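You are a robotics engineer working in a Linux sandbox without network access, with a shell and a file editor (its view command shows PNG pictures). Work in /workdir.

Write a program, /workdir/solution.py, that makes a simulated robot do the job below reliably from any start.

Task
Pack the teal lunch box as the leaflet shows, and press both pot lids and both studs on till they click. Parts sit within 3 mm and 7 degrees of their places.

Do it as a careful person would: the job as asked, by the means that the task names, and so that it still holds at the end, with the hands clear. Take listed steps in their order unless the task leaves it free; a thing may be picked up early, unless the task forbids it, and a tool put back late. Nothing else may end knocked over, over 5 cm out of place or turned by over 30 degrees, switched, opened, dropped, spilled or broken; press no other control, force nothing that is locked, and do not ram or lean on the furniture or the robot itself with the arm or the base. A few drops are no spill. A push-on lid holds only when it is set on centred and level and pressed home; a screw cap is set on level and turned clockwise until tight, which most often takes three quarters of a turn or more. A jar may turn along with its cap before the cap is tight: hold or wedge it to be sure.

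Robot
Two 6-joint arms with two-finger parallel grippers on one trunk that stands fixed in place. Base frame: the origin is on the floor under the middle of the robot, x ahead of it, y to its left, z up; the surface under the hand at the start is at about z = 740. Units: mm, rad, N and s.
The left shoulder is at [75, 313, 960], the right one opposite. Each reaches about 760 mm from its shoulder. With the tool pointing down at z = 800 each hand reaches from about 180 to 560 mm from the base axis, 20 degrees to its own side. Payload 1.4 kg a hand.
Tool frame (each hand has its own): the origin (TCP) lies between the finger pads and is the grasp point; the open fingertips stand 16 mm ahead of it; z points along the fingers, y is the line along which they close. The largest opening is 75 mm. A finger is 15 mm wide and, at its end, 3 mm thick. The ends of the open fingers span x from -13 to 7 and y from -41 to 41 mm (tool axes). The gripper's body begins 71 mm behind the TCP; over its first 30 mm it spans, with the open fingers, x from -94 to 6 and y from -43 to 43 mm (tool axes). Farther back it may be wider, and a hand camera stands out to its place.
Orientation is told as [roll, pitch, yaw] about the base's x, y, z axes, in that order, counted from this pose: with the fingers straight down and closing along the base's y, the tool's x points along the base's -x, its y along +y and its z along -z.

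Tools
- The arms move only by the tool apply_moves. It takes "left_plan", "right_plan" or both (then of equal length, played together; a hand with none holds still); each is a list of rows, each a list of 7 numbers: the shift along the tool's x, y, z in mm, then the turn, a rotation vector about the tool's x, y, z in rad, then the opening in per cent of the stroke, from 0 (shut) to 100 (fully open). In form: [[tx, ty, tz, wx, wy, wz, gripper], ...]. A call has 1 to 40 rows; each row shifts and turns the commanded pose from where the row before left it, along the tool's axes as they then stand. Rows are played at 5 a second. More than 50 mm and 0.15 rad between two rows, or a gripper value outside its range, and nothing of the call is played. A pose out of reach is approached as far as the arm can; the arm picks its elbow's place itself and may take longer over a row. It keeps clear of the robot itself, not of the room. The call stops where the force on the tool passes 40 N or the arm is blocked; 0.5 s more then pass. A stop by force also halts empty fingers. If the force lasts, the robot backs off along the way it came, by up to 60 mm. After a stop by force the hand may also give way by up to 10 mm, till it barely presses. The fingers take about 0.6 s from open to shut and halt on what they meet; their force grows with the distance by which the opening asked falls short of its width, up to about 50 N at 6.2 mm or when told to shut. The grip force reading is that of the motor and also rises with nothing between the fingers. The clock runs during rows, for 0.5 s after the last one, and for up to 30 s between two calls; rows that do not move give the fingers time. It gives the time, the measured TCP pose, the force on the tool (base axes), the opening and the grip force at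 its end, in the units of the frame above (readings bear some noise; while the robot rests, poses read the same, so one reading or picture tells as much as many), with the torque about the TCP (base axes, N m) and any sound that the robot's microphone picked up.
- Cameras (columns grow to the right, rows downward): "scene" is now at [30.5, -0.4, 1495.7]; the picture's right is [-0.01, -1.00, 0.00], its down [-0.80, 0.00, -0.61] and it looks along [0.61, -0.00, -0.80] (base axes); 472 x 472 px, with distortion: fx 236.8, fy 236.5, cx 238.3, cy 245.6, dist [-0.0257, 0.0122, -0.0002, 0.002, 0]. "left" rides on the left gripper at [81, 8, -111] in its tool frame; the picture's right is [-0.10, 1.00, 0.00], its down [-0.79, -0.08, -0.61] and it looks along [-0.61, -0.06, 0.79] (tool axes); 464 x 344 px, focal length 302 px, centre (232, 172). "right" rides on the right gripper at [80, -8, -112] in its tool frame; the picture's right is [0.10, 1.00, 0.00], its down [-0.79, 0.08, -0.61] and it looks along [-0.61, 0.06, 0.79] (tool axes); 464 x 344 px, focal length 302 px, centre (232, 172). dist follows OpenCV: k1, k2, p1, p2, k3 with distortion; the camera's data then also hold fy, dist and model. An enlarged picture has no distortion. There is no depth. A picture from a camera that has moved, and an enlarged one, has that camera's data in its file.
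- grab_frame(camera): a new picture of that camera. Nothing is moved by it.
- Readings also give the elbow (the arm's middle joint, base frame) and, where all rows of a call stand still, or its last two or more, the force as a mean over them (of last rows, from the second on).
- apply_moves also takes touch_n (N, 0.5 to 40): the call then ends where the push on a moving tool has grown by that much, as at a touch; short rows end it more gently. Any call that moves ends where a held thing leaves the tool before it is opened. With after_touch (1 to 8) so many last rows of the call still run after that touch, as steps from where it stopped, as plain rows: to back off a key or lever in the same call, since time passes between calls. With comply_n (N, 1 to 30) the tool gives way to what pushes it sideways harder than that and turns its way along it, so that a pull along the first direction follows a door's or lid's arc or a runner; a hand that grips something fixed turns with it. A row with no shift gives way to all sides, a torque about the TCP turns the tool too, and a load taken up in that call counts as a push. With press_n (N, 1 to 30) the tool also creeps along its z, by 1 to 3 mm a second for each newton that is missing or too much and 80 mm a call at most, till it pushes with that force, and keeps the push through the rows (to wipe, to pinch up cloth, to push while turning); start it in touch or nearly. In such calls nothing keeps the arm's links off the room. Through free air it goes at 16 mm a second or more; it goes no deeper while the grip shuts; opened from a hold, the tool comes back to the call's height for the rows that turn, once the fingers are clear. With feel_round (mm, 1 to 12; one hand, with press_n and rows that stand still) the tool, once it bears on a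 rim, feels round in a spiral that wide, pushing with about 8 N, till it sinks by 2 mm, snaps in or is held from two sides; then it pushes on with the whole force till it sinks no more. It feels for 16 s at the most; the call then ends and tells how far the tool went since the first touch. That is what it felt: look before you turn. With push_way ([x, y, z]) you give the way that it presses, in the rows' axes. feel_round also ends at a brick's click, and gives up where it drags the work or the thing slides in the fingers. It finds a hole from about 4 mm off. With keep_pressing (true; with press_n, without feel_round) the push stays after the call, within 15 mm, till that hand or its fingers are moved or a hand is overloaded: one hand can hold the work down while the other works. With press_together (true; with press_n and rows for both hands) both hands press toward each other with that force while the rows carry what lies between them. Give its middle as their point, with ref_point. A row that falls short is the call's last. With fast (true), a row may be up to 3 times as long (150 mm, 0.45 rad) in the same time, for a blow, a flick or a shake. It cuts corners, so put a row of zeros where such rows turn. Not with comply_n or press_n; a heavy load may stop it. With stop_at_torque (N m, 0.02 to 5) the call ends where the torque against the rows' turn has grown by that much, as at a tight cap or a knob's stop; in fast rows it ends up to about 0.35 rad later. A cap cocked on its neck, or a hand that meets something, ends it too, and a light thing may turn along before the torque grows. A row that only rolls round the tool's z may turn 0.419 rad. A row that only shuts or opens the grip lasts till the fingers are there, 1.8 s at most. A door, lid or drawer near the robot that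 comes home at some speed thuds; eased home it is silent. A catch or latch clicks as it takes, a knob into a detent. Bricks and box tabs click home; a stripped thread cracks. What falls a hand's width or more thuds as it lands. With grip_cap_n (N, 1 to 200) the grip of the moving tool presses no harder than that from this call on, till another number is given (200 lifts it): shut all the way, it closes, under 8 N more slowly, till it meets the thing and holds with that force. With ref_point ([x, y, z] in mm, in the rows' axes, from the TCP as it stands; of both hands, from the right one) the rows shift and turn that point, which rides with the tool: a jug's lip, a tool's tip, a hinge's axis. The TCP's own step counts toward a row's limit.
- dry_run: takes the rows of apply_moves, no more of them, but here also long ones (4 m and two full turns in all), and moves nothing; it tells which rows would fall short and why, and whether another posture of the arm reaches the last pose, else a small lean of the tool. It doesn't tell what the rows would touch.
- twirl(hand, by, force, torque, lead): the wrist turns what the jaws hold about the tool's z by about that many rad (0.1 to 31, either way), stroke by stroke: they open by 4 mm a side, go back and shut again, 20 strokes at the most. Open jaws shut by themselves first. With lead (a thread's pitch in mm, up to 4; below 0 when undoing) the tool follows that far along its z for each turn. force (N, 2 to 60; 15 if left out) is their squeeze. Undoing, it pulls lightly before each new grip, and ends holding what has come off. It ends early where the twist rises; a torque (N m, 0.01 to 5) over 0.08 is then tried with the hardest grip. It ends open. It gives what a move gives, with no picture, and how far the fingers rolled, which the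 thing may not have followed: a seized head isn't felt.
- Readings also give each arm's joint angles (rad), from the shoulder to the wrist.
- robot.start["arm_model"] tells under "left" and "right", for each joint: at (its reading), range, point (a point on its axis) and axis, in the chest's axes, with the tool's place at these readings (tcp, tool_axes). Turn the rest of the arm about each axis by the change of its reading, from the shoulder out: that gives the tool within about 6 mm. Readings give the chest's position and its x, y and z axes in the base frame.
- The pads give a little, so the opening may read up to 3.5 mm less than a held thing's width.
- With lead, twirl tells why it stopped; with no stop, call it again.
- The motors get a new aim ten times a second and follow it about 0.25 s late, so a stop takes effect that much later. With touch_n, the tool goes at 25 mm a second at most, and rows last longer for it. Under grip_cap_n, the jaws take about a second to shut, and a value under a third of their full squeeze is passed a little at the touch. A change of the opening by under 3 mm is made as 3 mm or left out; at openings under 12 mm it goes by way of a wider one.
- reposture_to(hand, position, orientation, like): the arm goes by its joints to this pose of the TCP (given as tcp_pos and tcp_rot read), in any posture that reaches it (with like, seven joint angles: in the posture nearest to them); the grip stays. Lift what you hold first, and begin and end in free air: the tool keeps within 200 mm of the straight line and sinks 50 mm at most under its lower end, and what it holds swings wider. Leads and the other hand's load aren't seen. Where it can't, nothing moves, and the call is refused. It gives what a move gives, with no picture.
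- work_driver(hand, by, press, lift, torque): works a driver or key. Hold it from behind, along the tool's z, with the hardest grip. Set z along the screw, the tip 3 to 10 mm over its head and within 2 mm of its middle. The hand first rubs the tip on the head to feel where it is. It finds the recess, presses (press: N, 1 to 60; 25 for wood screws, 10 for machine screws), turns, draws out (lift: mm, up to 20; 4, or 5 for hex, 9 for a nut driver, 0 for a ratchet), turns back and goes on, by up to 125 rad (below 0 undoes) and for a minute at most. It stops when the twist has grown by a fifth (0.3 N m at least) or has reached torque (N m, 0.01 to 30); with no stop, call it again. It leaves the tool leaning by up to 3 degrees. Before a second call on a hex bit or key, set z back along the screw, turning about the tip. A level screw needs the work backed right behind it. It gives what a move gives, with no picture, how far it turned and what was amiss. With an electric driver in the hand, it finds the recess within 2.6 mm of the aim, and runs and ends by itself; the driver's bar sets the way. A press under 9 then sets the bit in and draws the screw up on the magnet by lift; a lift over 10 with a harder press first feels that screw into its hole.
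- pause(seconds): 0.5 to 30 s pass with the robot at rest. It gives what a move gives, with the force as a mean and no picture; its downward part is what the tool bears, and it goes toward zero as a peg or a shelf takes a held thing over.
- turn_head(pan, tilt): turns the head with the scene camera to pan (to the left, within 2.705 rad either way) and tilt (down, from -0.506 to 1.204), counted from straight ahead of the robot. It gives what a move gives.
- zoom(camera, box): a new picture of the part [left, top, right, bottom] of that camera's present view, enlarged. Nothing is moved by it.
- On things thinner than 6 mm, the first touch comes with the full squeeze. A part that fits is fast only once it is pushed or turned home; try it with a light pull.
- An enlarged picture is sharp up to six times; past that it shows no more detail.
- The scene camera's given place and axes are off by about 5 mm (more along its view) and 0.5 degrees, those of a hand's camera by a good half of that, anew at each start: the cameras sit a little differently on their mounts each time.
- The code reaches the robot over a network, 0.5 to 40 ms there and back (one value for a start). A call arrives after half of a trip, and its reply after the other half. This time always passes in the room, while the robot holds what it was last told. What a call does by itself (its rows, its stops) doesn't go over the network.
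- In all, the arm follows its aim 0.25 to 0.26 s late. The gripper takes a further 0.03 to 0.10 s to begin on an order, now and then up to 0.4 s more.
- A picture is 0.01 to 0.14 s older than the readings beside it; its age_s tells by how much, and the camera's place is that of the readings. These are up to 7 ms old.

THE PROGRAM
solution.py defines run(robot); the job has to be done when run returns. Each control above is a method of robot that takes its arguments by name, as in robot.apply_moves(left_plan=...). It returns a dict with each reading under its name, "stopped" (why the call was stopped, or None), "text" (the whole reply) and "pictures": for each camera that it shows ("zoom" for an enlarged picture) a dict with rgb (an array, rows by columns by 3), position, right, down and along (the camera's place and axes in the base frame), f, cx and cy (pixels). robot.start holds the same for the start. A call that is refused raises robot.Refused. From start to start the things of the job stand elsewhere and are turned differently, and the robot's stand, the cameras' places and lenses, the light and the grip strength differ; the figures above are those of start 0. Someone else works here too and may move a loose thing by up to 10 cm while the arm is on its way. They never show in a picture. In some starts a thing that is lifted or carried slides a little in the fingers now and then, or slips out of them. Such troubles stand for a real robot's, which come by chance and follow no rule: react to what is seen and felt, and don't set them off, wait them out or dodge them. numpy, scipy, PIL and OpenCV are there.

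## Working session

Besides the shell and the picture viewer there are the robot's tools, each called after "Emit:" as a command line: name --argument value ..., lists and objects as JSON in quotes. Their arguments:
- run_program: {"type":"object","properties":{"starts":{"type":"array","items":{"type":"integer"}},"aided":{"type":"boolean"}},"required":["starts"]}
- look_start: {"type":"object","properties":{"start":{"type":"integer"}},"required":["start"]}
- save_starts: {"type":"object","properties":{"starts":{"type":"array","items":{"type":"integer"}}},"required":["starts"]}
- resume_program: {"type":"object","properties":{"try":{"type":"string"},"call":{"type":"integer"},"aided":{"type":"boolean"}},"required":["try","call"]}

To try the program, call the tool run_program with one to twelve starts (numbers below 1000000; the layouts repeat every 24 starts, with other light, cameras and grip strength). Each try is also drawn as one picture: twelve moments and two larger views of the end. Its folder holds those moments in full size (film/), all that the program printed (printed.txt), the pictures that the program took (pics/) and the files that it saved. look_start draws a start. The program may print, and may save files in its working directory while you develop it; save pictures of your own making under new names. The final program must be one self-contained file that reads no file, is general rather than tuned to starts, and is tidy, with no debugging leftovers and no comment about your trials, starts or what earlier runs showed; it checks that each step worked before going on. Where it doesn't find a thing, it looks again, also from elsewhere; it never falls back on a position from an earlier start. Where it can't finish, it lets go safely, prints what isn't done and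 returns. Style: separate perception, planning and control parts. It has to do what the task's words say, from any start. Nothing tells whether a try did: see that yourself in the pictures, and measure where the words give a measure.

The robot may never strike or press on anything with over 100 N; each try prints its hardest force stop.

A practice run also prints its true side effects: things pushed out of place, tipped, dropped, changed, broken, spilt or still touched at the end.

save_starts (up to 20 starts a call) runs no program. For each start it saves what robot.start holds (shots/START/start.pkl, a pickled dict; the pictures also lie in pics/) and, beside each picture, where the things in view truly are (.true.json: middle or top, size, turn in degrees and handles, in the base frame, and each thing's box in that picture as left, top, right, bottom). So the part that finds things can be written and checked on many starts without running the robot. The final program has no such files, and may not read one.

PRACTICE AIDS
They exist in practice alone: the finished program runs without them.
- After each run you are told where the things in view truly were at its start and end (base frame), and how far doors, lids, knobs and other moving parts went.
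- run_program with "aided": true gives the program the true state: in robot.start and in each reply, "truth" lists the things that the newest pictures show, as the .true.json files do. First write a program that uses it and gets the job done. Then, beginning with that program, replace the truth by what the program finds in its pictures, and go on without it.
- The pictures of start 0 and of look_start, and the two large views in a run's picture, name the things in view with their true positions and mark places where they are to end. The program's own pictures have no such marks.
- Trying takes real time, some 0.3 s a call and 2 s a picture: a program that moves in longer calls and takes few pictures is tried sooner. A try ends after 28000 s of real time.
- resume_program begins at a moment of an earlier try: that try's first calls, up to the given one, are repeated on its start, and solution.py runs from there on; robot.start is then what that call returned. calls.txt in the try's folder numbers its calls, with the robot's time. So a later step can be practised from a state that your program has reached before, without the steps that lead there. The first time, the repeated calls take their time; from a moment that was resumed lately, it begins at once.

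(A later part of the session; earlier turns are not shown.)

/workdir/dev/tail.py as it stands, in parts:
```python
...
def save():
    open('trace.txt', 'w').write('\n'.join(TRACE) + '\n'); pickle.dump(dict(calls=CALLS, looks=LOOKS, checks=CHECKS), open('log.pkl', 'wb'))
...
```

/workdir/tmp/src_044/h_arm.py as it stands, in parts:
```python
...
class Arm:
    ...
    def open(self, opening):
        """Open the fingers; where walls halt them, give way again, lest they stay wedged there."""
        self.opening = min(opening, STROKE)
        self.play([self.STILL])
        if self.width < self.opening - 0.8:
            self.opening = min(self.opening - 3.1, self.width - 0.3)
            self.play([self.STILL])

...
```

```bash
cd /workdir; cat src/g_plan.py
```

```text
# ----------------------------------------------------------------------------------------------
# Planning: grasps, stopovers, routes and viewpoints
# ----------------------------------------------------------------------------------------------

OPEN_TO_TAKE, OPEN_TO_RETAKE, OPEN_TO_LEAVE = 8.0, 2.5, 1.0  # the least room for the fingers beyond the thing's width
PASSING, BACK_OFF = 12.0, 100.0  # when a thing changes hands: the same room, and how far a hand draws back


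def finger_points():
    """Points through both fingers: x, y beyond the opening, z, the side, and how far out in the finger (0 to 1)."""
    points = []
    for z in (16, 13, 10, 6, 2, -2, -6, -10, -15, -21, -28, -35, -42, -50):
        x0, x1, y0, y1 = (np.interp(-z, -FINGER[:, 0], column) for column in FINGER.T[1:])
        for x in np.linspace(x0, x1, 2 + int((x1 - x0) / (4.5 if z > -20 else 12))):
            points += [(x, side * (y0 + out * (y1 - y0)), z, side, out) for out in (0, 0.5, 1) for side in (-1, 1)]
    return np.float32(points)


FINGER_POINTS = finger_points()
BODY_POINTS = np.vstack([surface_points(PALM, 22), surface_points(CAMERA, 22), WRIST], dtype=np.float32)


def swept_fingers(widths, openings):
    """For each grip, points through the room that the fingers sweep from the opening to the width."""
    widths, openings = np.float32(widths)[:, None], np.float32(openings)[:, None]
    points = np.tile(FINGER_POINTS[:, :3], (len(widths), 1, 1))
    points[..., 1] += FINGER_POINTS[:, 3] * (widths + FINGER_POINTS[:, 4] * (openings - widths)) / 2
    return points


HAND_POINTS = np.vstack([swept_fingers([0], [STROKE])[0], BODY_POINTS])


def carried(poses, points):
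    """The points in each of the poses."""
    poses = np.float32(poses)
    return points @ poses[:, :3, :3].transpose(0, 2, 1) + poses[:, None, :3, 3]


def crowding(terrain, tools, widths, spare):
    """A cost for tool poses that grows as the hand comes near anything, and is infinite if it touches."""
    swept = swept_fingers(widths, np.minimum(widths + spare, STROKE))
    tight, near, wide = terrain.clearance(carried(tools, swept), (0, 1, 2))
    body, = terrain.clearance(carried(tools, BODY_POINTS))
    cost = 0.12 * np.clip(4 - tight, 0, 5) + 1.2 * (near < -0.3) + 0.4 * (wide < -0.3)
    cost += 0.04 * np.clip(20 - body, 0, 20) + 2.0 * (wide < -20) * (spare > OPEN_TO_LEAVE)
    return np.where((tight > -0.3) & (body > 4), cost, np.inf)


@dataclass(eq=False)
class Grasps:
    """Ways to hold a kind of thing, as the tool's poses in its axes; its symmetries give the rest."""
    poses: np.ndarray
    widths: np.ndarray
    costs: np.ndarray


def pinch_offsets(half):
    """Where the pads may bear on a face that reaches so far from its middle."""
    if half < 12:
        offsets = [0, max(8.5 - half, half - 5), max(10 - half, half - 5), max(half - 3.5, 0)]
    else:
        offsets = [0, half - 5, half - 10, half - 15] + ([12, 40] if half > 60 else [])
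    return {way * offset for offset in offsets for way in (-1, 1)}


@cache
def grasps_of(kind):
    halves, axes, found = np.array(kind.size) / 2, np.eye(3), []
    tip = np.array([(x, 0, z - PINCH) for z, *xs in FINGER[:5, :3] for x in xs])
    for closing in {2: (0, 1, 2), 4: (0, 2), ROUND: (0,)}[kind.sides]:
        across = [k for k in range(3) if k != closing]
        offsets = [pinch_offsets(halves[k]) if kind.sides != ROUND or k == 2 else {0.0} for k in across]
        for angle in np.radians(np.arange(0, 360, 7.5)) if kind.size[closing] < STROKE - 6 else ():
            along = np.cos(angle) * axes[across[0]] + np.sin(angle) * axes[across[1]]
            R = np.array([np.cross(axes[closing], along), axes[closing], along]).T
            for pinch in np.array(list(itertools.product(*offsets))) @ axes[across]:
                margins = np.maximum(halves - np.abs(pinch), 0)[across]
                bite = (halves - ((pinch + tip @ R.T) * np.sign(pinch)).min(axis=0))[across].min()
                if (pinch * along).max() < 0.01 and bite > 1.3 and (np.count_nonzero(pinch) < 2 or margins.min() > 9
                                                                    or halves.max() > 60):
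                    depth = min(margins.min(), 14) + 16 - PINCH
                    edge_on = kind.size[closing] < 6  # the camera cannot tell how a plate sits if held by its faces
                    found.append((pose(R, pinch) @ shift(0, 0, -PINCH), kind.size[closing],
                                  0.07 * (21 - depth) + 4.0 * edge_on))
    poses, widths, costs = map(np.array, zip(*found))
    opened = swept_fingers(widths + 10, widths + 10)[:, ::3]
    hand = np.concatenate([opened, np.tile(BODY_POINTS, (len(widths), 1, 1))], axis=1)
    points, free = carried(poses, hand), np.ones(len(poses), bool)
    for solid, _ in kind.solids:
        low, high = solid.corners.min(axis=0) - 1, solid.corners.max(axis=0) + 1
        free &= ~((points > low) & (points < high)).all(axis=2).any(axis=1)
    return Grasps(poses[free], widths[free], costs[free])


def held(thing):
    """The one grasp in which a thing is held."""
    return Grasps(inverse(thing.grip)[None], np.array([thing.width]), np.zeros(1))


def askew(tools, skew, swing):
    """Tool poses turned about the pads for more reach, so that these meet a thing's faces at an angle.

    Skew tips the pads, and the thing will tip to meet them; swing turns them about the upright.
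    """
    pads = tools @ shift(0, 0, PINCH) @ spin(EX, skew)
    pads[..., :3, :3] = turn(EZ * np.radians(swing)) @ pads[..., :3, :3]
    return pads @ shift(0, 0, -PINCH)


def tipped(thing, tool, grip):
    """The tool shifted so that a thing in skewed pads can tip over its foot to meet them."""
    pinch = apply(tool, PINCH * EZ)
    foot = np.r_[pinch[:2], apply(thing.pose, thing.kind.corners)[:, 2].min()]
    return shift(*(foot - apply(tool @ grip @ inverse(thing.pose), foot)) * (1, 1, 0)) @ tool


def room_between(width, tools, widths):
    """The room left between a hand at an opening and the other hand, in each of its poses in the first one's axes."""
    tips = carried(tools, swept_fingers(widths, widths + PASSING + 2)[:, ::2])
    body, room = carried(tools, BODY_POINTS), np.full(len(tools), np.inf)
    pieces = [np.vstack(pair) for pair in zip(fingers(width), fingers(width + PASSING))]
    for piece, margin in [(piece, 0) for piece in pieces] + [(piece, 12) for piece in (PALM, CAMERA, WRIST)]:
        solid = Solid(piece)
        room = np.min([room, solid.distance(tips).min(axis=1) - margin, solid.distance(body).min(axis=1) - 12], axis=0)
    return room


def leaning_tools(outward):
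    """Turns of the tool, and their leans in degrees, in which it points down and that way."""
    leans, yaws = np.mgrid[0:51:5, 0:360:15].reshape(2, -1)
    return np.array([spin(np.cross(outward, EZ), lean) @ spin(EZ, yaw) @ pose(DOWN)
                     for lean, yaw in zip(leans, yaws)]), leans


def descent(worth, tolls, starts):
    """On a grid, the cheapest path from any of the starts, with tolls on the way, to a cell worth stopping in."""
    steps = np.linalg.norm(np.mgrid[-1:2, -1:2], axis=0) * 0.3
    for _ in range(100):
        worth = np.minimum(worth, grey_erosion(worth, structure=-steps) + tolls + 0.1)
    path = [min(map(tuple, starts), key=lambda cell: worth[cell])]
    while True:
        row, column = path[-1]
        near = worth[row - 1:row + 2, column - 1:column + 2] + steps
        if not near.min() < worth[row, column]:
        path.append(tuple(np.add(np.unravel_index(near.argmin(), (3, 3)), (row - 1, column - 1))))


def strain(mount, tools, middle):
    """A cost for tool poses that grows with the lean, the weight's lever and nearness to the arm's limits."""
    cost, down = np.full(len(tools), np.inf), np.flatnonzero(tools[:, 2, 2] < -np.cos(np.radians(62)))
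    tools = tools[down]
    ease = np.minimum(mount.ease(tools), mount.ease(raised(tools, 70)) + 0.4)
    arm = np.linalg.norm((tools[:, :2, 3] + PINCH * tools[:, :2, 2] - middle[:2]), axis=1)
    lean = np.arccos(np.clip(-tools[:, 2, 2], 0, 1))
    cost[down] = np.where(ease > 0, 1.5 * (1 - np.minimum(ease, 1)) ** 2 + 0.8 * lean ** 2 + 0.025 * arm, np.inf)
    return cost


@dataclass(eq=False)
class Leg:
    """One carry: the hand, its pose in the thing's axes, and whether it goes right to the goal."""
    hand: str
    grasp: np.ndarray
    width: float
    cost: float
    direct: bool = False
    skew: float = 0.0
    swing: float = 0.0
    offer: np.ndarray = None  # the pose of the other tool, if that hands the thing over

    @property
    def spare(self):
        return 0.4 * abs(self.skew) + 0.6 * abs(self.swing)

    def tool(self, T):
        """Where the tool takes the thing in that pose."""
        return askew(T @ self.grasp, self.skew, self.swing)


class Planner:
    LEG_COST, HANDOVER_COST, FAILURE_COST = 3.0, 9.0, 1.5
    SLANTS = sorted(itertools.product(range(-24, 25, 4), (0,)), key=np.linalg.norm) + [
        (skew, swing * way) for swing in (10, 20, 28, 34, 40) for skew in (0, 4, -4, 8, -8, 14, -14) for way in (-1, 1)]
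    OFFERS = np.array([pose(R) for R in Rotation.random(3000, random_state=0).as_matrix()])
    COLUMNS = [cylinder(80, (TABLE, 1250), centre=(60, y)) for y in (-300, 300)]  # the arms' bases
    BOUNDS = [block((-60, 166), both(1700), (TABLE, 918)), block((775, 900), both(1700), (TABLE, 1100))]  # robot, wall
    CLEARANCE = 20.0  # under the hand and its load on the way

    def __init__(self, world, mounts):
        self.world, self.mounts = world, mounts
        self.failures, self.failed_handovers = [], 0  # failures: the tool's poses in which taking or putting went wrong

    def terrain(self, but=None, columns=True):
        return self.world.terrain(but, [COUNTER + self.world.middle, *self.BOUNDS, *self.COLUMNS * columns])

    def rate(self, kind, T, terrain, spare, grasps=None, hands=HANDS, slant=(0, 0)):
        """For a thing in a pose: the cost of each grasp, by hand, symmetry and grasp."""
        grasps = grasps or grasps_of(kind)
        tools = askew(((T @ kind.symmetries)[:, None] @ grasps.poses).reshape(-1, 4, 4), *slant)
        costs = np.array([strain(self.mounts[hand], tools, T[:3, 3]) for hand in hands])
        for failure in self.failures:
            unlike = np.sum(((tools - failure)[:, :3] / (0.4, 0.4, 0.4, 20)) ** 2, axis=(1, 2))
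            costs += self.FAILURE_COST * np.exp(-unlike)
        widths, useful = np.tile(grasps.widths, len(kind.symmetries)), np.flatnonzero(np.isfinite(costs).any(axis=0))
        for part in np.array_split(useful, 1 + len(useful) // 300):
            costs[:, part] += crowding(terrain, tools[part], widths[part], spare)
        return costs.reshape(len(hands), len(kind.symmetries), -1)

    def first_leg(self, thing, goal):
        """The first carry of the cheapest way to the goal, with changes of grip on the table or in the air; or None."""
        leg = self.first_leg_with(OPEN_TO_TAKE, thing, goal)
        if leg is None or leg.cost > 2 * self.LEG_COST:
            tight = self.first_leg_with(OPEN_TO_RETAKE, thing, goal)
            if leg is None or (tight is not None and tight.cost + self.LEG_COST < leg.cost):
                leg = tight
        return leg or self.first_leg_with(0.0, thing, goal)  # a finger's tapered back may brush a neighbour

    def first_leg_with(self, spare, thing, goal):
        kind, terrain, grasps = thing.kind, self.terrain(but=thing), grasps_of(thing.kind)
        direct, slants, taking = self.rate(kind, goal, terrain, OPEN_TO_LEAVE).min(axis=1), [], []
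        for skew, swing in self.SLANTS:
            size, toll = abs(skew) + abs(swing), 0.15 * abs(skew) + 0.4 * abs(swing)
            if not taking or (np.min(taking, axis=(0, 2)) + direct.clip(0, 10)).min() > 2.0 + 0.1 * size + toll:
                costs = self.rate(kind, thing.pose, terrain, spare + 0.4 * size, slant=(skew, swing))
                taking.append(costs + grasps.costs * (1 + size / 3) + toll)
                slants.append((skew, swing))
        taking = np.array(taking)
        start = taking.min(axis=(0, 2))
        total = start + direct
        if total.min() > start.min() + self.LEG_COST + 1:
            onward = self.ways_on(thing, terrain, direct)[0]
            total = start + onward
            for hand, grasp in np.array(np.unravel_index(start.argsort(axis=None)[:40], start.shape)).T:
                passed = self.handover(HANDS[hand], thing, grasps.poses[grasp], grasps.widths[grasp], onward,
                                       total.min() - start[hand, grasp] if np.isfinite(start[hand, grasp]) else 0)
                if passed is not None:
                    total[hand, grasp] = start[hand, grasp] + passed.cost
        if not np.isfinite(total.min()):
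            return None
        hand, grasp = np.unravel_index(total.argmin(), total.shape)
        slant, symmetry = np.unravel_index(taking[:, hand, :, grasp].argmin(), (len(slants), len(kind.symmetries)))
        return Leg(HANDS[hand], kind.symmetries[symmetry] @ grasps.poses[grasp], grasps.widths[grasp], total.min(),
                   total.min() >= (start + direct)[hand, grasp], *slants[slant])

    def ways_on(self, thing, terrain, direct):
        """The cost of the rest of the way, with up to two stopovers: by hand and grasp, and from each stopover."""
        poses, costs = self.stopovers(thing, terrain)
        flat = costs.reshape(len(poses), direct.size)
        taking = flat + np.tile(grasps_of(thing.kind).costs, len(HANDS)) + self.LEG_COST
        onward = direct.ravel()
        for _ in range(2):
            rest = (taking + onward).min(axis=1)
            onward = np.minimum(onward, (flat + rest[:, None]).min(axis=0, initial=np.inf))
        return onward.reshape(direct.shape), rest

    def change_of_grip(self, hand, thing, goal):
        """The best way on for a held thing: a free spot to put it on, and a handover if that is better. Or None."""
        terrain = self.terrain()
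        onward, rest = self.ways_on(thing, terrain, self.rate(thing.kind, goal, terrain, OPEN_TO_LEAVE).min(axis=1))
        poses, costs = self.stopovers(thing, terrain, held(thing), [hand])
        costs = costs.ravel() + np.minimum(rest, 100)
        best = costs.min(initial=np.inf)
        return (poses[costs.argmin()] if np.isfinite(best) else None,
                self.handover(hand, thing, inverse(thing.grip), thing.width, onward, best))

    def handover(self, hand, thing, grasp, width, onward, limit):
        """The best leg that begins with the other hand taking a thing from this one, if it costs under the limit."""
        taker, kind, grasps, best = 1 - HANDS.index(hand), thing.kind, grasps_of(thing.kind), None
        tools = (inverse(grasp) @ kind.symmetries)[:, None] @ grasps.poses
        toll = self.HANDOVER_COST + self.LEG_COST * self.failed_handovers
        costs = np.where(tools[..., 2, 2] < -0.15, toll + grasps.costs + onward[taker], np.inf)
        order = np.array(np.unravel_index(costs.argsort(axis=None), costs.shape))[:, :(costs < limit).sum()]
        for symmetries, picks in np.array_split(order[:, :1200], 8, axis=1) if thing.may_tip else ():
            if len(picks) and costs[symmetries[0], picks[0]] < limit:
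                room = room_between(width, tools[symmetries, picks], grasps.widths[picks])
                rated = np.where(room > 2.5, costs[symmetries, picks] + 0.1 * np.clip(10 - room, 0, 10) ** 2, np.inf)
                for k in rated.argsort()[:8]:
                    if rated[k] < limit and (offer := self.offer(hand, tools[symmetries[k], picks[k]])) is not None:
                        best, limit = Leg(HANDS[taker], kind.symmetries[symmetries[k]] @ grasps.poses[picks[k]],
                                          grasps.widths[picks[k]], rated[k], offer=offer), rated[k]
        return best

    def offer(self, hand, other):
        """A pose of a tool in free air for which the other tool can be at that pose from it; or None."""
        giving = shift(400, 0, 970) @ self.OFFERS
        worth = np.full(len(giving), np.inf)
        for name, tools in zip((hand, HANDS[1 - HANDS.index(hand)]), (giving, giving @ other)):
            mount, inward = self.mounts[name], tools[:, 1, 2] * (-1 if name == "left" else 1)
            worth = np.min([worth, mount.ease(tools), mount.ease(tools @ shift(0, 0, -BACK_OFF)), 3 * (inward - 0.4),
                            3 * (0.45 - tools[:, 2, 2])], axis=0)
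        return giving[worth.argmax()] if worth.max() > 0.3 else None

    def stopovers(self, thing, terrain, grasps=None, hands=HANDS):
        """Poses on free spots of the table, and the cost of each grasp there by hand."""
        kind, grasps, poses, costs = thing.kind, grasps or grasps_of(thing.kind), [], []
        spots, bare = self.free_spots(terrain, kind.radius), Terrain()
        for rest in kind.rests if thing.may_tip else kind.rests[:1]:
            tools = (rest @ kind.symmetries)[:, None] @ grasps.poses
            symmetry, grasp = np.nonzero(tools[..., 2, 2] < -np.cos(np.radians(58)))
            tools, rest = tools[symmetry, grasp], kind.standing(rest, TABLE)
            tight = crowding(bare, shift(450, 0, rest[2, 3]) @ tools, grasps.widths[grasp], OPEN_TO_TAKE)
            tools, grasp, tight = (a[np.isfinite(tight)] for a in (tools, grasp, tight))
            upright_round = kind.sides == ROUND and abs(rest[2, 2]) > 0.5
            for spot, yaw in itertools.product(spots, range(0, 1 if upright_round else 360, 30)):
                T = shift(*spot, 0) @ spin(EZ, yaw)
                placed, cost = raised(T @ tools, rest[2, 3]), np.full((len(hands), len(grasps.costs)), np.inf)
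                for row, hand in zip(cost, hands):
                    each = strain(self.mounts[hand], placed, T[:3, 3]) + tight + 0.15 / kind.steadiness(rest)
                    useful = np.flatnonzero(np.isfinite(each))
                    blocked = terrain.clearance(carried(placed[useful], BODY_POINTS[::3]))[0] < 12
                    np.minimum.at(row, grasp[useful[~blocked]], each[useful[~blocked]])
                poses.append(T @ rest)
                costs.append(cost)
        return poses, np.float32(costs).reshape(len(poses), len(hands), len(grasps.costs))

    def free_spots(self, terrain, radius):
        """Up to three places on the bare table, apart from each other, with the most room about them."""
        room = cv2.distanceTransform(np.uint8(terrain.maps[-1] < TABLE + 1), cv2.DIST_L2, 3)
        grid = [np.array([x, y]) for x in range(250, 420, 10) for y in np.arange(-380, 381, 10) + self.world.middle[1]]
        spots = []

        def worth(spot):
            space = room[tuple(np.int32(spot - Terrain.CORNER))] - radius
            return min(space, 50) - 0.04 * abs(spot[1]) - 0.05 * abs(spot[0] - 330) if space > 8 else -np.inf

        for spot in sorted(grid, key=worth, reverse=True):
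            if len(spots) < 3 and worth(spot) > -np.inf and all(np.linalg.norm(spot - s) > 110 for s in spots):
                spots.append(spot)
        return spots

    def put_down(self, hand, thing, goal):
        """The goal in that turn among a held thing's symmetries which suits the hand best, or None."""
        costs = self.rate(thing.kind, goal, self.terrain(), OPEN_TO_LEAVE, held(thing), [hand]).ravel()
        return goal @ thing.kind.symmetries[costs.argmin()] if np.isfinite(costs.min()) else None

    def anyhow(self, thing):
        """The pose in which a held thing meets a free spot of the table when the tool points down."""
        spot = next(iter(self.free_spots(self.terrain(), thing.kind.radius)), (300, self.world.middle[1]))
        T = shift(*spot, TABLE + 17) @ pose(DOWN) @ thing.grip
        return max(T, thing.kind.standing(T, TABLE), key=lambda T: T[2, 3])

    def towing(self, thing):
        """How to draw a flat thing nearer with the shut fingers on its top: a hand and its poses on the way, if any."""
        T, terrain, cell = thing.pose, self.terrain(but=thing), 4
        (thickness, width, length), along = sorted(thing.kind.size), T[:3, np.argmax(thing.kind.size)]
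        hand, level = HANDS[int(T[1, 3] < 0)], self.world.ground(T[:3, 3])
        mount, corners = self.mounts[hand], apply(T, thing.kind.corners)
        if corners[:, 2].max() > level + 25 or thickness > 16:
            return hand, []
        places = np.moveaxis(np.mgrid[:Terrain.SHAPE[0]:cell, :Terrain.SHAPE[1]:cell], 0, -1) + Terrain.CORNER
        free = np.abs(terrain.maps[0, ::cell, ::cell] - level) < 1
        free &= (places[..., 0] < 755) & (np.abs(places[..., 1] - self.world.middle[1]) < 520)
        lack = np.maximum(width / 2 + 12 - cell * distance_transform_edt(free), 0)
        reach = np.maximum(np.linalg.norm(places - mount.kinematics.base[:2], axis=2), 540)
        heads = T[:3, 3] + np.outer((-1, 1), along) * (length - 0.8 * width) / 2 * (length > 2 * width)
        starts = np.int32((heads[:, :2] - Terrain.CORNER) / cell + 0.5)
        path = descent(reach + 3 * lack, 0.005 * lack ** 2 + 1000 * (lack > 16), starts)
        path = gaussian_filter1d(places[tuple(path.T)], 3.0, axis=0, mode="nearest")
        path = np.c_[path, np.full(len(path), level + thickness)][::3]
        turns, leans = leaning_tools(unit((path.mean(axis=0) - mount.kinematics.base) * (1, 1, 0)))
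        tools = np.array([shift(*point) @ turns @ shift(0, 0, -FINGER[0, 0]) for point in path])
        flat = tools.reshape(-1, 4, 4)
        tips, body = (terrain.clearance(carried(flat, points), (k,))[0]
                      for points, k in ((swept_fingers([0], [0])[0], 0), (BODY_POINTS, -1)))
        ease = np.minimum(mount.ease(flat), mount.ease(raised(flat, 40)) + 0.2)
        counts = np.cumprod(((ease > 0.2) & (tips > -2) & (body > 6)).reshape(len(path), -1), axis=0).sum(axis=0)
        best = (counts - leans / 20 + np.minimum(body, 20).reshape(len(path), -1).min(axis=0) / 100).argmax()
        return hand, tools[:counts[best], best]

    def opening(self, tool, width, thing, least):
        """The widest useful opening of the fingers about a thing that keeps them off its neighbours."""
        openings = np.minimum(width + np.array([22, 18, 14, 11, 8, 6, 4]).clip(least), STROKE)
        swept = carried(np.tile(tool, (len(openings), 1, 1)), swept_fingers(np.full(len(openings), width), openings))
        tight, near = self.terrain(but=thing).clearance(swept, (0, 1))
        free = np.flatnonzero(near > min(tight[-1], 1.0) - 1.0)
        return openings[free[0] if len(free) else -1]

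    def route(self, hand, start, goal, load=None):
        """Stretches of poses that lead low but clear from start to above the goal: up, over by the joints, down."""
        mount, terrain = self.mounts[hand], self.terrain(columns=False)
        points = HAND_POINTS
        if load is not None:
            points = np.vstack([points, np.float32(apply(load.grip, load.kind.skin))])

        def lifts(poses):
            return np.maximum(self.CLEARANCE - terrain.clearance(carried(poses, points))[0], 0)

        first, last = (within_reach(mount, raised(T, lift)) for T, lift in zip((start, goal), lifts([start, goal])))
        a, b, best = mount.joints(first), mount.joints(last), None
        shares = np.linspace(0, 1, 3 + int(np.abs(b - a).max() / 0.03))
        for bulge in (0, 0.3, 0.6, 1.0):
            inward = bulge * (HOME - (a + b) / 2) * (0, 1, 1, 1, 1, 0)
            poses = np.array([mount.tool(a + (b - a) * s + 4 * s * (1 - s) * inward) for s in shares])
            poses = poses if load is None else kept_level(mount, poses, shares)
            needed = maximum_filter1d(lifts(poses), 5)
            poses[:, 2, 3] += arch(shares, needed)
            worth = min(mount.ease(poses).min(), -0.1) - needed.max() / 1000 - bulge / 20
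            if best is None or worth > best[0]:
                best = worth, poses
            if worth > -0.2:
                break
        return [[best[1][0]], list(best[1]), [last]]

    def lookouts(self):
        """Points to look at in order to see the whole table."""
        return [np.array([x, self.world.middle[1] + y, TABLE]) for y in (420, 140, -140, -420) for x in (250, 430, 610)]

    def viewpoint(self, hand, point, distance, roll, across):
        """A free tool pose from which the hand's camera looks at a point, best square to a direction; or None."""
        mount, poses, costs = self.mounts[hand], [], []
        for yaw, lean, farther in itertools.product(range(-180, 180, 15), range(-45, 46, 15), (1, 1.25, 1.5)):
            T = spin(EZ, yaw) @ spin(EY, -lean) @ pose(DOWN)
            sight = unit(T[:3, :3] @ (-0.45, 0, 0.89))
            poses.append(pose(T[:3, :3], point - distance * farther * sight - T[:3, :3] @ mount.eye[:3, 3]))
            costs.append(abs(lean) / 50 + 3 * farther + 9 * abs(sight @ across))
        poses = np.array(poses)
        clearance, = self.terrain().clearance(carried(poses, HAND_POINTS))
        eyes = carried(poses, mount.eye[None, :3, 3])[:, 0]
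        costs = costs + np.abs(mount.kinematics.joints(poses)[:, 5] - roll)
        costs[(mount.ease(poses) < 0.4) | (clearance < 55) | (eyes[:, 0] < min(point[0], 200))] = np.inf
        return poses[costs.argmin()] if np.isfinite(costs.min()) else None


def within_reach(mount, T):
    """T, drawn a little towards the arm's base if it is too far for the arm."""
    inward = unit((mount.kinematics.base - T[:3, 3]) * (1, 1, 0))
    return next((near for step in range(0, 25, 3) if mount.ease(near := shift(*inward * step) @ T) > -0.1), T)


def arch(xs, heights):
    """The lowest line over the heights that never dips."""
    points = np.c_[np.r_[xs, xs[0], xs[-1]], np.r_[heights, -1, -1]]
    top = np.sort([k for k in ConvexHull(points).vertices if k < len(xs)])
    return np.interp(xs, xs[top], heights[top])


def kept_level(mount, poses, shares):
    """The poses turned so that a load tips no more on the way than it must, if the arm can follow that."""
    level = poses.copy()
    for T, share in zip(level, shares):
        up = unit((1 - share) * poses[0, 2, :3] + share * poses[-1, 2, :3])
        T[:3, :3] = turn_onto(T[:3, :3] @ up, EZ) @ T[:3, :3]
    return level if mount.ease(level).min() > min(mount.ease(poses).min(), 0.1) - 0.1 else poses
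```

```bash
cd /workdir; python3 - <<'E'
from PIL import Image, ImageDraw
import glob
W=Image.new('RGB',(1500,1200))
for k,n in enumerate((200,201,202,203,204,205,206,207,209)):
    ps=sorted(glob.glob(f'runs/044_start{n}/pics/*_zoom.png'))
    im=Image.open(ps[-1]).convert('RGB'); im.thumbnail((500,400)); d=ImageDraw.Draw(im); d.text((4,4),str(n),fill='white')
    W.paste(im,((k%3)*500,(k//3)*400))
W.save('tmp/a.png')
E
cat src/f_eyes.py; cat dev/tail.py; cat build.py
```

```text
# ----------------------------------------------------------------------------------------------
# Perception: taking pictures and learning from them
# ----------------------------------------------------------------------------------------------

FAINT = 0.35  # the least quality of a fit that speaks for a thing's being there
PINCH = 9.0  # how far ahead of the TCP the pads bear
HELD = spread_of((1.5, 0.6, 1.5), (2, 1, 2))  # about the pads, in the tool's axes
TURNED = spread_of(0, (0, 3, 0))  # more, for what lay aslant or has met an edge
SLID = spread_of((4, 1, 4), (3, 10, 3))


class Eyes:
    def __init__(self, robot, world):
        self.robot, self.world = robot, world
        self.head = Mount(spread_of((0.01, 0.01, 8), (0.6, 0.6, 0.001)))  # its other errors merely shift the frame
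        self.tints = {camera: [] for camera in ("scene", *HANDS)}
        self.overview, self.last = None, None  # the scene camera's plain view, and the newest near view
        self.fits = {}  # of the things in that view
        self.missed = set()  # things that a hand's picture should have shown, since the last survey
        self.unclear = set()  # things that were missed though they had not moved

    def view(self, camera, picture, mount):
        """A picture with its colours balanced and its camera placed."""
        rgb, tints = picture["rgb"], self.tints[camera]
        tint = table_tint(rgb[:, rgb.shape[1] // 4:-rgb.shape[1] // 4] if camera == "scene" else rgb)
        tints += [] if tint is None else [tint]
        gain = TABLE_TINT / np.median(tints, axis=0) if tints else 1.0
        view = View(np.float32(rgb * gain), picture["f"], np.array([picture["cx"], picture["cy"]]),
                    mount.camera(mount.state), np.float32(255 * gain))
        view.screen(robot_solids([PLATFORM]))
        return view

    def face_table(self):
        self.robot.turn_head(pan=0.0, tilt=1.0)
        picture = self.robot.grab_frame(camera="scene")["pictures"]["scene"]
        centre = np.array([picture["cx"], picture["cy"]])
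        self.overview = View(picture["rgb"], picture["f"], centre, given_pose(picture))

    def enlarged(self, points, times):
        """One picture of the scene camera, enlarged so many times, that takes in all the points."""
        side = len(self.overview.rgb)
        pixels, size = self.overview.project(points)[0].clip(0, side), int(side / times)
        starts = []
        for low, high in zip(pixels.min(axis=0), pixels.max(axis=0)):
            count = max(int(np.ceil((high - low - 8) / (size - 8))), 1)
            firsts = np.linspace(low, high - size, count) if count > 1 else np.array([(low + high - size) / 2])
            starts.append([int(first) for first in firsts.clip(0, side - size)])
        picture = stitch([self.robot.zoom(camera="scene", box=[u, v, u + size, v + size])["pictures"]["zoom"]
                          for v in starts[1] for u in starts[0]])
        self.head.given = given_pose(picture)
        return self.view("scene", picture, self.head)

    def survey(self):
        """Check all places from above, and search for what is lost. The arms must be out of the way."""
        world, view = self.world, self.enlarged(block((140, 780), (-620, 720), (TABLE, TABLE + 50)), 3.75)
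        if not world.known():
            for thing in world.fixtures:  # one by one, as the bare board's outline also fits the other
                Search(world, view, spread_of((0, 0, 10), 0.6)).find([thing])
            for thing in world.known():
                thing.pose, thing.spread = thing.kind.standing(levelled(thing.pose), TABLE), LYING_FLAT
        for thing in world.known():
            thing.spread = thing.spread + 2 * JOGGED
        for thing, fit in world.follow(view, self.head, world.known()).items():
            if fit.count > 25 and fit.quality < 0.3:
                thing.lose(thing.pose)
        self.unclear |= self.missed & set(world.known())
        self.missed = set()
        Search(world, view).find(world.lost())

    def inspect(self, thing):
        """Look closely from above at a thing, or at the box if it is there. Gives the things that are borne out."""
        box = self.world.box
        subject = box if box.pose is not None and gap(box.pose, thing.pose)[0] < box.kind.radius + 10 else thing
        return self.learn(self.enlarged(apply(subject.pose, subject.kind.corners), 5.6), self.head)

    def look(self, arm, gauge=False, partner=None, grip=True):
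        """Learn from a hand's picture, in which a partner's hand may show. Gives the things that it bears out."""
        mount = arm.mount
        picture = self.robot.grab_frame(camera=arm.hand)["pictures"][arm.hand]
        mount.arrive(mount.kinematics.joints(given_pose(picture) @ inverse(arm.given_eye)))
        view = self.view(arm.hand, picture, mount)
        if gauge:
            self.gauge(view, mount)
        tool, seen = view.pose @ inverse(mount.eye), set()
        view.screen(robot_solids([PALM, *fingers(arm.gape)], tool))
        if partner is not None:
            view.screen(robot_solids([PALM, CAMERA, *fingers(partner.gape)], partner.pose))
        if arm.load is not None:
            seen |= {arm.load} if grip and self.follow_load(view, tool, arm.load, arm.width) else set()
            view.screen(placed_solids(arm.load.kind, tool @ arm.load.grip))
        return seen | self.learn(view, mount)

    def learn(self, view, mount):
        fits = self.world.follow(view, mount, self.in_sight(view))
        self.missed |= {thing for thing, fit in fits.items() if fit.count > 70 and fit.quality < 0.2} - self.unclear
        self.last, self.fits = view, fits
        seen = {thing for thing, fit in fits.items() if fit.sound}
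        for thing in seen:
            thing.doubtful &= mount is self.head
            if thing.spot is not None:  # it was lost once, and may have tumbled
                thing.pose = right_way_round(view, thing.kind, thing.pose, self.world.solids(but=thing))
        return seen

    def reconsider(self, thing):
        """Tells whether the newest picture shows a thing leaning otherwise than believed, or on another side."""
        believed, spread = thing.pose, thing.spread
        if not (thing.kind.soft or thing.kind is STUD):
            return False
        thing.pose = thing.spot = None
        hint = Guess(believed, spread + JOGGED, 0.03 + thing.kind.odds(believed))
        Search(self.world, self.last, hints=[hint]).find([thing])
        if thing.pose is not None:
            distance, angle = gap(thing.kind.likest(thing.pose, believed), believed)
            if distance < 15 and angle > 10:
                return True
        thing.pose, thing.spread, thing.doubtful = believed, spread, False
        return False

    def in_sight(self, view):
        """The known things that are near and in a picture, the best landmarks first."""
        def nearness(thing):
            pixels, _ = view.project(view.in_front(apply(thing.pose, thing.kind.corners)))
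            inside = (len(pixels) and (pixels.max(axis=0) > 20).all()
                      and (pixels.min(axis=0) < np.array(view.rgb.shape[1::-1]) - 20).all())
            return np.linalg.norm(thing.pose[:3, 3] - view.eye) - thing.kind.radius if inside else np.inf

        near = sorted((thing for thing in self.world.known() if nearness(thing) < view.focal), key=nearness)[:9]
        return sorted(near, key=lambda thing: thing is not self.world.box)

    def gauge(self, view, mount):
        """Refine the camera's place on the tool from the outline of the open fingers."""
        alone = View(view.rgb, view.focal, view.centre, mount.eye)
        alone.screen(robot_solids([PALM, *fingers(STROKE, (7, 8, 10))]))
        fit = best_fit(alone, FINGERTIPS, np.eye(4), mount.eye_spread, [], 6)
        if fit.quality > 0.4:
            mount.eye = inverse(fit.pose) @ mount.eye
            mount.eye_spread = np.linalg.inv(np.linalg.inv(mount.eye_spread) + 0.1 * fit.information)
            view.pose = mount.camera(mount.state)

    def follow_load(self, view, tool, thing, opening):
        """Refine how a thing sits in the fingers. Tells whether it is seen there."""
        kind, expected, pinch = thing.kind, tool @ thing.grip, apply(tool, PINCH * EZ)
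        if kind.soft:
            kind = kind.squashed(thing.grip[1, :3], np.clip((opening + 0.3) / thing.width, 0.7, 1))
        A = lever(expected[:3, 3] - pinch) @ block_diag(tool[:3, :3], tool[:3, :3])
        down, others = np.r_[tool[:3, 1] * tool[2, 1] - EZ, 0, 0, 0], self.world.solids()  # the way it would slide
        spread, slack = A @ (thing.spread + 0.03 * HELD) @ A.T, A @ SLID @ A.T + 50 * np.outer(down, down)
        fit = best_fit(view, kind, expected, A @ (HELD + thing.spread) @ A.T / 1.5, others, 3)
        if fit.quality < 0.7:
            slid = best_fit(view, kind, nudged(expected, 5 * down), slack, others, 16)
            gripped = (np.abs(apply(inverse(slid.pose), pinch)) < np.array(kind.size) / 2 + 6).all()
            if gripped and slid.sound and slid.support > fit.support + 0.12 * fit.count:
                fit, spread = slid, spread + slack
        if fit.quality < FAINT:
            return False
        T, after, misfit = blended(expected, spread, fit)
        if misfit > 20:
            T, after, _ = blended(expected, spread + slack, fit)
        thing.grip, thing.spread = inverse(tool) @ T, np.linalg.solve(A, np.linalg.solve(A, after).T)
        return True


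def blended(expected, spread, fit):
    """The pose and spread that agree best with a prior and a fit, and how far those disagree.

    The errors of an outline's points are not independent, and are larger where few of them are borne out.
    """
    trust, stiffness = 0.003 + 0.05 * window(fit.quality, 0.85, 1, 0.45) ** 2, np.linalg.inv(spread)
    offset, after = difference(expected, fit.pose), np.linalg.inv(trust * fit.information + stiffness)
    step = after @ (trust * fit.pull + stiffness @ offset)
    return nudged(fit.pose, step), after, offset @ stiffness @ (offset - step)


# ---- development only ----
import pickle, time, base64, traceback, re, zlib
np.set_printoptions(precision=1, suppress=True, linewidth=200)
TRACE, CALLS, LOOKS, CHECKS = [], [], {}, {}
JOB = None
SLIP, SLIPS = [None], {}
CAP = 1250
def say(*a): TRACE.append(' '.join(map(str, a)))
def short(t):
    same = [u for u in JOB.world.things if u.kind.name == t.kind.name]
    return ''.join(w[:3] for w in t.kind.name.split()) + (str(same.index(t)) if len(same) > 1 else '')
class Spy:
    def __init__(s, robot, n=0): s.robot, s.n, s.start, s.Refused, s.t, s.truth = robot, n, robot.start, robot.Refused, 0, None
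    def __getattr__(s, name):
        def call(**kw):
            r = None
            if s.t > CAP and not RESUME: raise KeyboardInterrupt('time cap')
            if name == 'apply_moves' and SLIP[0] is not None:
                h = 'left' if 'left_plan' in kw else 'right'; arm = JOB.arms[h]; rows = kw[h + '_plan']
                if arm.load is not None and rows[0][6] == 0:
                    if SLIP[0] < len(rows):
                        k = SLIP[0]; SLIP[0] = None; wide = min(100, (arm.load.width + 7) / .75)
                        s.robot.apply_moves(**{h + '_plan': rows[:k] + [x[:6] + [wide] for x in rows[k:k + 3]]})
                        r = s.robot.apply_moves(**{h + '_plan': [[0] * 7] * 2}); r['stopped'] = 'TEST: the held thing left the tool'
                    else: SLIP[0] -= len(rows)
            r = r or getattr(s.robot, name)(**kw); s.n += 1
            d = {k: v for k, v in r.items() if k != 'pictures'}
            d.update(call=name, kw=kw, n=s.n, pictures={c: {k: v for k, v in p.items() if k != 'rgb'} for c, p in r.get('pictures', {}).items()})
            if r.get('pictures'): s.truth = r.get('truth')
            CALLS.append(d); s.t = r.get('time', s.t)
            if name == 'apply_moves':
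                h = 'left' if 'left_plan' in kw else 'right'; o = {k: v for k, v in kw.items() if not k.endswith('_plan') and k != 'push_way'}
                extra = [l for l in r['text'].split('\n') if l.strip() and not re.match(r'(time|left|right|chest|head pan|.*stops so far)', l) and l != r['stopped']]
                if o or extra or r['stopped']: say(f'   #{s.n} {r["time"]}s', o, 'w', r[h + '_gripper_width'], 'g', r[h + '_grasp_force'], 'F', r[h + '_ft_force'], 'STOP ' + r['stopped'] if r['stopped'] else '', ' | '.join(extra)[:420])
            return r
        return call
def snapshot(j):
    T = j.world.things
    return pickle.loads(pickle.dumps(dict(things=[{k: v for k, v in vars(t).items() if k != 'kind'} for t in T],
        mounts={h: {k: v for k, v in vars(a.mount).items() if k != 'kinematics'} for h, a in j.arms.items()},
        arms={h: {**{k: v for k, v in vars(a).items() if k not in ('robot', 'mount', 'load', 'watch')}, 'load': None if a.load is None else T.index(a.load)} for h, a in j.arms.items()},
        over=None if j.eyes.overview is None else (j.eyes.overview.rgb.shape, j.eyes.overview.focal, j.eyes.overview.centre, j.eyes.overview.pose), leeway=list(j.leeway.values()),
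        unclear=[T.index(t) for t in j.eyes.unclear], head=vars(j.eyes.head), tints=j.eyes.tints, done={LEAFLET.index(s): T.index(t) for s, t in j.done.items() if t in T},
        start={**{k: v for k, v in j.robot.start.items() if k.endswith(('_tcp_pos', '_tcp_rot', '_width'))}, 'pictures': {c: {k: v for k, v in p.items() if k != 'rgb'} for c, p in j.robot.start['pictures'].items()}})))
def restore(robot, S):
    global JOB
    S = pickle.loads(pickle.dumps(S)); robot.start = {**S['start'], 'left_ft_force': [0, 0, 0], 'right_ft_force': [0, 0, 0]}; JOB = j = Job(robot); T = j.world.things
    for t, d in zip(T, S['things']): vars(t).update(d)
    for h, a in j.arms.items():
        vars(a.mount).update(S['mounts'][h]); vars(a).update(S['arms'][h]); a.load = None if a.load is None else T[a.load]
    vars(j.eyes.head).update(S['head']); j.eyes.tints = S['tints']; j.done = {LEAFLET[s]: T[t] for s, t in S['done'].items()}
    if S.get('over'): j.eyes.overview = View(np.zeros(S['over'][0], np.uint8), *S['over'][1:])
    j.leeway.update(zip(LEAFLET, S.get('leeway', [])))
    for t, d in zip(T, S['things']):
        if 'handled' not in d: t.handled = t.spot is not None
    j.eyes.unclear = {T[k] for k in S.get('unclear', [])}; j.world.assemble()
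    return j
def wrap(cls, name):
    def deco(f):
        old = getattr(cls, name); setattr(cls, name, lambda self, *a, **k: f(old, self, *a, **k))
    return deco
def deg(d): return np.r_[d[:3], np.degrees(d[3:])]
@wrap(World, 'follow')
def _(old, w, view, mount, things):
    before = {t: t.pose for t in things}; c = mount.camera(mount.state); fits = old(w, view, mount, things)
    TRACE[-1] += ' cam%.1f/%.1f ' % gap(view.pose, c) + ' '.join(f'{short(t)}:{f.quality * 100:.0f}' + (f'n{f.count}' if f.quality < .5 else '') + ('d%.0f' % gap(t.pose, before[t])[0] if gap(t.pose, before[t])[0] > 1.5 else '') for t, f in fits.items() if f.count >= 10)
    return fits
@wrap(Eyes, 'follow_load')
def _(old, e, view, tool, thing, w):
    g = thing.grip; FITS.clear(); r = old(e, view, tool, thing, w); TRACE[-1] += f' held[{r} {"/".join(FITS)} {deg(difference(thing.grip, g))}]'; return r
FITS = []; _best = best_fit
def best_fit(*a): f = _best(*a); FITS.append('%.0f' % (f.quality * 100)); return f
@wrap(Eyes, 'look')
def _(old, e, arm, *a, **k):
    n = e.robot.n + 1; LOOKS[n] = dict(state=snapshot(JOB), hand=arm.hand, k={x: getattr(y, 'hand', y) for x, y in k.items()}); say(f'  look#{n} {arm.hand[0]}'); t = time.process_time(); i = len(TRACE) - 1
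    r = old(e, arm, *a, **k); LOOKS[n]['after'] = snapshot(JOB)
    if time.process_time() - t > 1: TRACE[i] += ' (%.1fs)' % (time.process_time() - t)
    if arm.load is not None: TRACE[i] += error(arm.load, arm.pose @ arm.load.grip)
    return r
NAMES = {'teal lunch box': 'lunch box', 'ham sandwich': 'sandwich', 'cheese block': 'cheese', 'cucumber chunk': 'cucumber', 'clear lunch box lid': 'clear lid', 'press stud': 'stud'}
BOXTRUE = [None]
def middle(t, T): c = (BOX if t is JOB.world.box else t.kind).corners; return apply(T, (c.min(0) + c.max(0)) / 2)
def error(t, T):
    """estimate minus truth, both from the box's middle, in the base's axes"""
    truth = getattr(JOB.robot, 'truth', None)
    if not isinstance(truth, list) or T is None or JOB.world.box.pose is None: return ''
    box = [u for u in truth if u['name'] == 'teal lunch box']; BOXTRUE[0] = box[0] if box else BOXTRUE[0]
    same = [u for u in truth if NAMES.get(u['name'], u['name']) == t.kind.name]
    if not same or BOXTRUE[0] is None: return ''
    rel = middle(t, T) - middle(JOB.world.box, JOB.world.box.pose); u = min(same, key=lambda u: np.linalg.norm(rel - np.array(u['centre']) + BOXTRUE[0]['centre']))
    return f' ERR{rel - np.array(u["centre"]) + BOXTRUE[0]["centre"]} tilt {slant(T):.0f}/{u["tilt"]}'
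@wrap(Eyes, 'inspect')
def _(old, e, thing):
    n = e.robot.n + 1; LOOKS[n] = dict(state=snapshot(JOB), hand='scene', thing=e.world.things.index(thing)); say(f'  inspect#{n}'); r = old(e, thing); TRACE[-1] += error(thing, thing.pose); return r
@wrap(Job, 'review')
def _(old, j):
    say('== review'); r = old(j)
    for t in j.world.known():
        if t.kind.soft: s = min((s for s in LEAFLET if s.kind is t.kind), key=lambda s: gap(j.goal(s), t.pose)[0]); TRACE[-1] += f' | {short(t)} {(inverse(j.goal(s)) @ t.pose)[:2, 3]}'
    return r
@wrap(Eyes, 'survey')
def _(old, e):
    n = e.robot.n + 1; LOOKS[n] = dict(state=snapshot(JOB), hand='scene'); say(f'  survey#{n}'); t = time.process_time(); r = old(e); LOOKS[n]['after'] = snapshot(JOB)
    say('   lost:', [short(t) for t in e.world.lost()], '%.1fs' % (time.process_time() - t)); return r
@wrap(Search, 'find')
def _(old, w, things):
    lost = [t for t in things if t.pose is None]; old(w, things)
    if 0 < len(lost) < 4: say('   search', [(short(t), None if t.pose is None else t.pose[:3, 3].round()) for t in lost])
@wrap(Job, 'carry')
def _(old, j, seat):
    SLIP[0] = SLIPS.pop(LEAFLET.index(seat), None); CHECKS[j.robot.n] = snapshot(j); say(f'== {LEAFLET.index(seat)} {seat} @{j.robot.n} t={j.robot.t}'); save(); return old(j, seat)
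@wrap(Job, 'take')
def _(old, j, arm, thing, leg):
    say(f'  take {short(thing)} {arm.hand} at {thing.pose[:3, 3].round()} w{leg.width:.0f} lean{np.degrees(np.arccos(-(thing.pose @ leg.grasp)[2, 2])):.0f} skew{leg.skew}/{leg.swing} cost{leg.cost:.1f}', '' if leg.direct else 'VIA')
    return old(j, arm, thing, leg)
@wrap(Job, 'tow')
def _(old, j, thing):
    say('  TOW', short(thing), thing.pose[:3, 3].round()); n = len(CALLS); r = old(j, thing)
    if not r: return r
    say('   ', [(np.round(c[h + '_tcp_pos']), np.round(c[h + '_ft_force'])) for c in CALLS[n:] if c['call'] == 'apply_moves' for h in HANDS if h + '_plan' in c['kw']][-7:])
    say('  TOWED', None if thing.pose is None else (thing.pose[:3, 3].round(), thing.pose[:3, 0].round(1))); return r
@wrap(Job, 'put_in')
def _(old, j, arm, seat, turned):
    thing = arm.load; r = old(j, arm, seat, turned)
    if r and thing.pose is not None: G = thing.kind.likest(j.goal(seat), thing.pose); B = inverse(j.world.box.pose); say('  sits', j.sits(thing, seat), deg(difference(B @ thing.pose, B @ G)))
    return r
@wrap(Job, 'recover')
def _(old, j):
    loads = [a.load for a in j.arms.values() if a.load is not None]; old(j)
    for t in loads:
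        true = [(u['centre'], u['tilt']) for u in (j.robot.truth or []) if NAMES.get(u['name'], u['name']) == t.kind.name]
        say('  RECOVERED', short(t), 'held' if t.grip is not None else None if t.pose is None else f'{t.pose[:3, 3].round()} {slant(t.pose):.0f}{error(t, t.pose)}', true if t.pose is None else '')
@wrap(Eyes, 'reconsider')
def _(old, e, t):
    r = old(e, t)
    if r: say('  RECONSIDERED', short(t), t.pose[2, :3].round(1), error(t, t.pose))
    return r
@wrap(Job, 'confirm')
def _(old, j, t, roll):
    if not t.doubtful: return old(j, t, roll)
    say('  confirm', short(t), t.pose[:3, 3].round()); r = old(j, t, roll)
    if not r: say('  REFUTED', short(t), None if t.pose is None else t.pose[:3, 3].round())
    return r
@wrap(Job, 'scout')
def _(old, j, things):
    if any(t.pose is None for t in things): say('  SCOUT', [short(t) for t in things if t.pose is None])
    return old(j, things)
@wrap(Trouble, '__init__')
def _(old, t, *a): say('  TROUBLE', *a); old(t, *a)
@wrap(Arm, 'settle')
def _(old, a, T, tol, **k):
    n = a.robot.n; r = old(a, T, tol, **k)
    if a.robot.n - n > 2 or a.miss(T) > tol: say(f'   settle x{a.robot.n - n} miss {a.miss(T):.1f}/{tol}')
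    return r
@wrap(Arm, 'press')
def _(old, a, T):
    say('   press'); a.watch = T; r = old(a, T); a.watch = None; TRACE[-1] += f' -> {r}'; return r
@wrap(Job, 'insert')
def _(old, j, a, target, seat, *p):
    say('   insert'); a.watch = lambda: target(seat.snap)
    try: r = old(j, a, target, seat, *p)
    finally: a.watch = None
    TRACE[-1] += f' -> {r}'; return r
@wrap(Job, 'in_groove')
def _(old, j, a, target):
    r = old(j, a, target); TRACE[-1] += f' GROOVE {a.miss(target(), 0):.1f}'; return r
@wrap(Job, 'place')
def _(old, j, a, target):
    say('   place'); i = len(TRACE) - 1; r = old(j, a, target)
    say(f'   -> {r} lag', a.lag(target()).mean(0)); return r
@wrap(Arm, 'lower')
def _(old, a, *p):
    r = old(a, *p); TRACE[-1] += '' if r else ' X'; return r
@wrap(Planner, 'change_of_grip')
def _(old, p, *a):
    r = old(p, *a); say('  stopover', None if r[0] is None else r[0][:3, 3].round(), '' if r[1] is None else f'HANDOVER w{r[1].width:.0f} cost{r[1].cost:.1f}'); return r
@wrap(Arm, 'move')
def _(old, a, *p, **k):
    r = old(a, *p, **k); T = getattr(a, 'watch', None)
    if T is not None:
        T = T() if callable(T) else T
        if TRACE[-1].startswith('  look'): say('   insert')
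        P = a.lowest(T).mean(0); d = apply(a.pose, P) - apply(T, P)
        TRACE[-1] += ' %.0f>%.1f(%.1f,%.1f)F%.0f' % (a.height(T) + (a.aim - a.reading)[2, 3], a.height(T), d[0], d[1], r[a.hand + '_ft_force'][2])
    return r
def save():
    open('trace.txt', 'w').write('\n'.join(TRACE) + '\n'); pickle.dump(dict(calls=CALLS, looks=LOOKS, checks=CHECKS), open('log.pkl', 'wb'))
@wrap(Job, 'prepare')
def _(old, j):
    r = old(j)
    if r and EXTRA == 3:
        j.survey(); j.robot.truth = list({(u['name'], tuple(u['centre'])): u for c in CALLS[-12:] for u in c.get('truth') or []}.values()); out = []
        for t in j.world.loose():
            m = re.search(r'ERR\[(.*)\] tilt (\d+)/(\S+)', error(t, t.pose))
            if t.pose is None: out.append(short(t) + ':LOST')
            elif t.kind is STUD: out.append('S%.0f' % np.degrees(np.arccos(t.pose[2, 2].clip(-1, 1))))
            elif m:
                d, tt, tilt = np.array(m[1].split(), float), float(m[3]), np.degrees(np.arccos(t.pose[2, 2].clip(-1, 1)))
                if t.kind.two_way: tilt, tt = min(tilt, 180 - tilt), min(tt, 180 - tt)
                if np.linalg.norm(d) > 4 or abs(tilt - tt) > 5: out.append(f'{short(t)}:{d.round()} {tilt:.0f}/{tt:.0f}')
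        say('RESULT', *out, 'D:', [short(t) for t in j.world.known() if t.doubtful]); raise KeyboardInterrupt
    if r and EXTRA == 1:
        arm = j.use('left'); T = shift(680, j.world.box.pose[1, 3] + 25, 905) @ spin(EY, -66) @ pose(DOWN); j.travel(arm, T); arm.move([T]); j.robot.grab_frame(camera='left')
        for v in (20, 70, 120):
            for u in (90, 160, 230, 300): j.robot.zoom(camera='left', box=[u, v, u + 78, v + 58])
    return r
def run(robot):
    global JOB
    spy = Spy(robot, RESUME[0] if RESUME else 0)
    if DROPS:
        rng = np.random.default_rng(int(abs(robot.start['pictures']['scene']['position'][0]) * 1000)); seats = [k for k in (ONLY or range(3, 16)) if k < UPTO]
        SLIPS.update({int(k): int(rng.integers(3, 19)) for k in rng.permutation(seats)[:DROPS]}); say('drops', SLIPS)
    try:
        if RESUME: job = restore(spy, pickle.loads(zlib.decompress(base64.b64decode(RESUME[1]))))
        else: JOB = job = Job(spy)
        if EXTRA == 2: job.eyes.face_table(); job.clear(); LOOKS[spy.n + 1] = dict(state=snapshot(JOB), hand='scene'); job.eyes.enlarged(block((140, 780), (-620, 720), (TABLE, TABLE + 50)), 3.75); robot.turn_head(pan=2.6, tilt=-0.4); robot.grab_frame(camera="scene"); return
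        if RESUME: job.prepare = lambda: True
        unpack = job.world.unpack; job.world.unpack = lambda t: unpack(t) if t in job.world.things else None
        if UPTO < 14 or ONLY or RESUME and len(job.done) > 13: job.review = lambda: True
        job.done.update({s: Thing(s.kind) for k, s in enumerate(LEAFLET) if s not in job.done and (k >= UPTO or ONLY and k not in ONLY)})
        old = job.persist; job.ATTEMPTS = 9; failed = []
        def persist(step0, *a):
            def step(*b):
                try: return step0(*b)
                except Trouble: raise
                except Exception: say('Error', traceback.format_exc()[-700:]); raise
            if a and a[0] in failed: job.done[a[0]] = Thing(a[0].kind, packed=a[0].pose)
            r = old(step, *a)
            if not r and a and len(failed) < 3: say('GIVE UP', a[0]); failed.append(a[0]); print('GAVE UP', a[0]); old(job.retire); job.done[a[0]] = Thing(a[0].kind, packed=a[0].pose); return True
            return r
        job.persist = persist
        if not job.do(): say('END NOT DONE'); print('Not done:', [str(s) for s in LEAFLET if s not in job.done])
    except (Exception, KeyboardInterrupt) as e:
        say('END', traceback.format_exc()[-900:]); print('Not done:', repr(e))
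    finally:
        say('time', spy.t, 'cpu', round(time.process_time())); save()
"""build.py [final] [upto=N] [resume=RUN:CALL]"""
import sys,glob,pickle,base64,zlib
A=dict((a.split('=')+[1])[:2] for a in sys.argv[1:])
s=''.join(open(f).read().strip('\n')+'\n\n\n' for f in ['src/_head.py']+sorted(glob.glob('src/[a-z]_*.py'))).strip('\n')+'\n'
if 'final' not in A:
    R=None
    if 'resume' in A:
        run,n=A['resume'].split(':');S=pickle.load(open(f'runs/{run}/log.pkl','rb'))['checks'][int(n)]
        R=(int(n),base64.b64encode(zlib.compress(pickle.dumps(S))).decode())
    s+=open('dev/tail.py').read()+f'DROPS={A.get("drops",0)}\nEXTRA={A.get("extra",0)}\nUPTO={A.get("upto",99)}\nONLY=[{A.get("only","")}]\nRESUME={R!r}\n'
open('solution.py','w').write(s);compile(s,'solution.py','exec');print(len(s.split('\n')),'lines')
```

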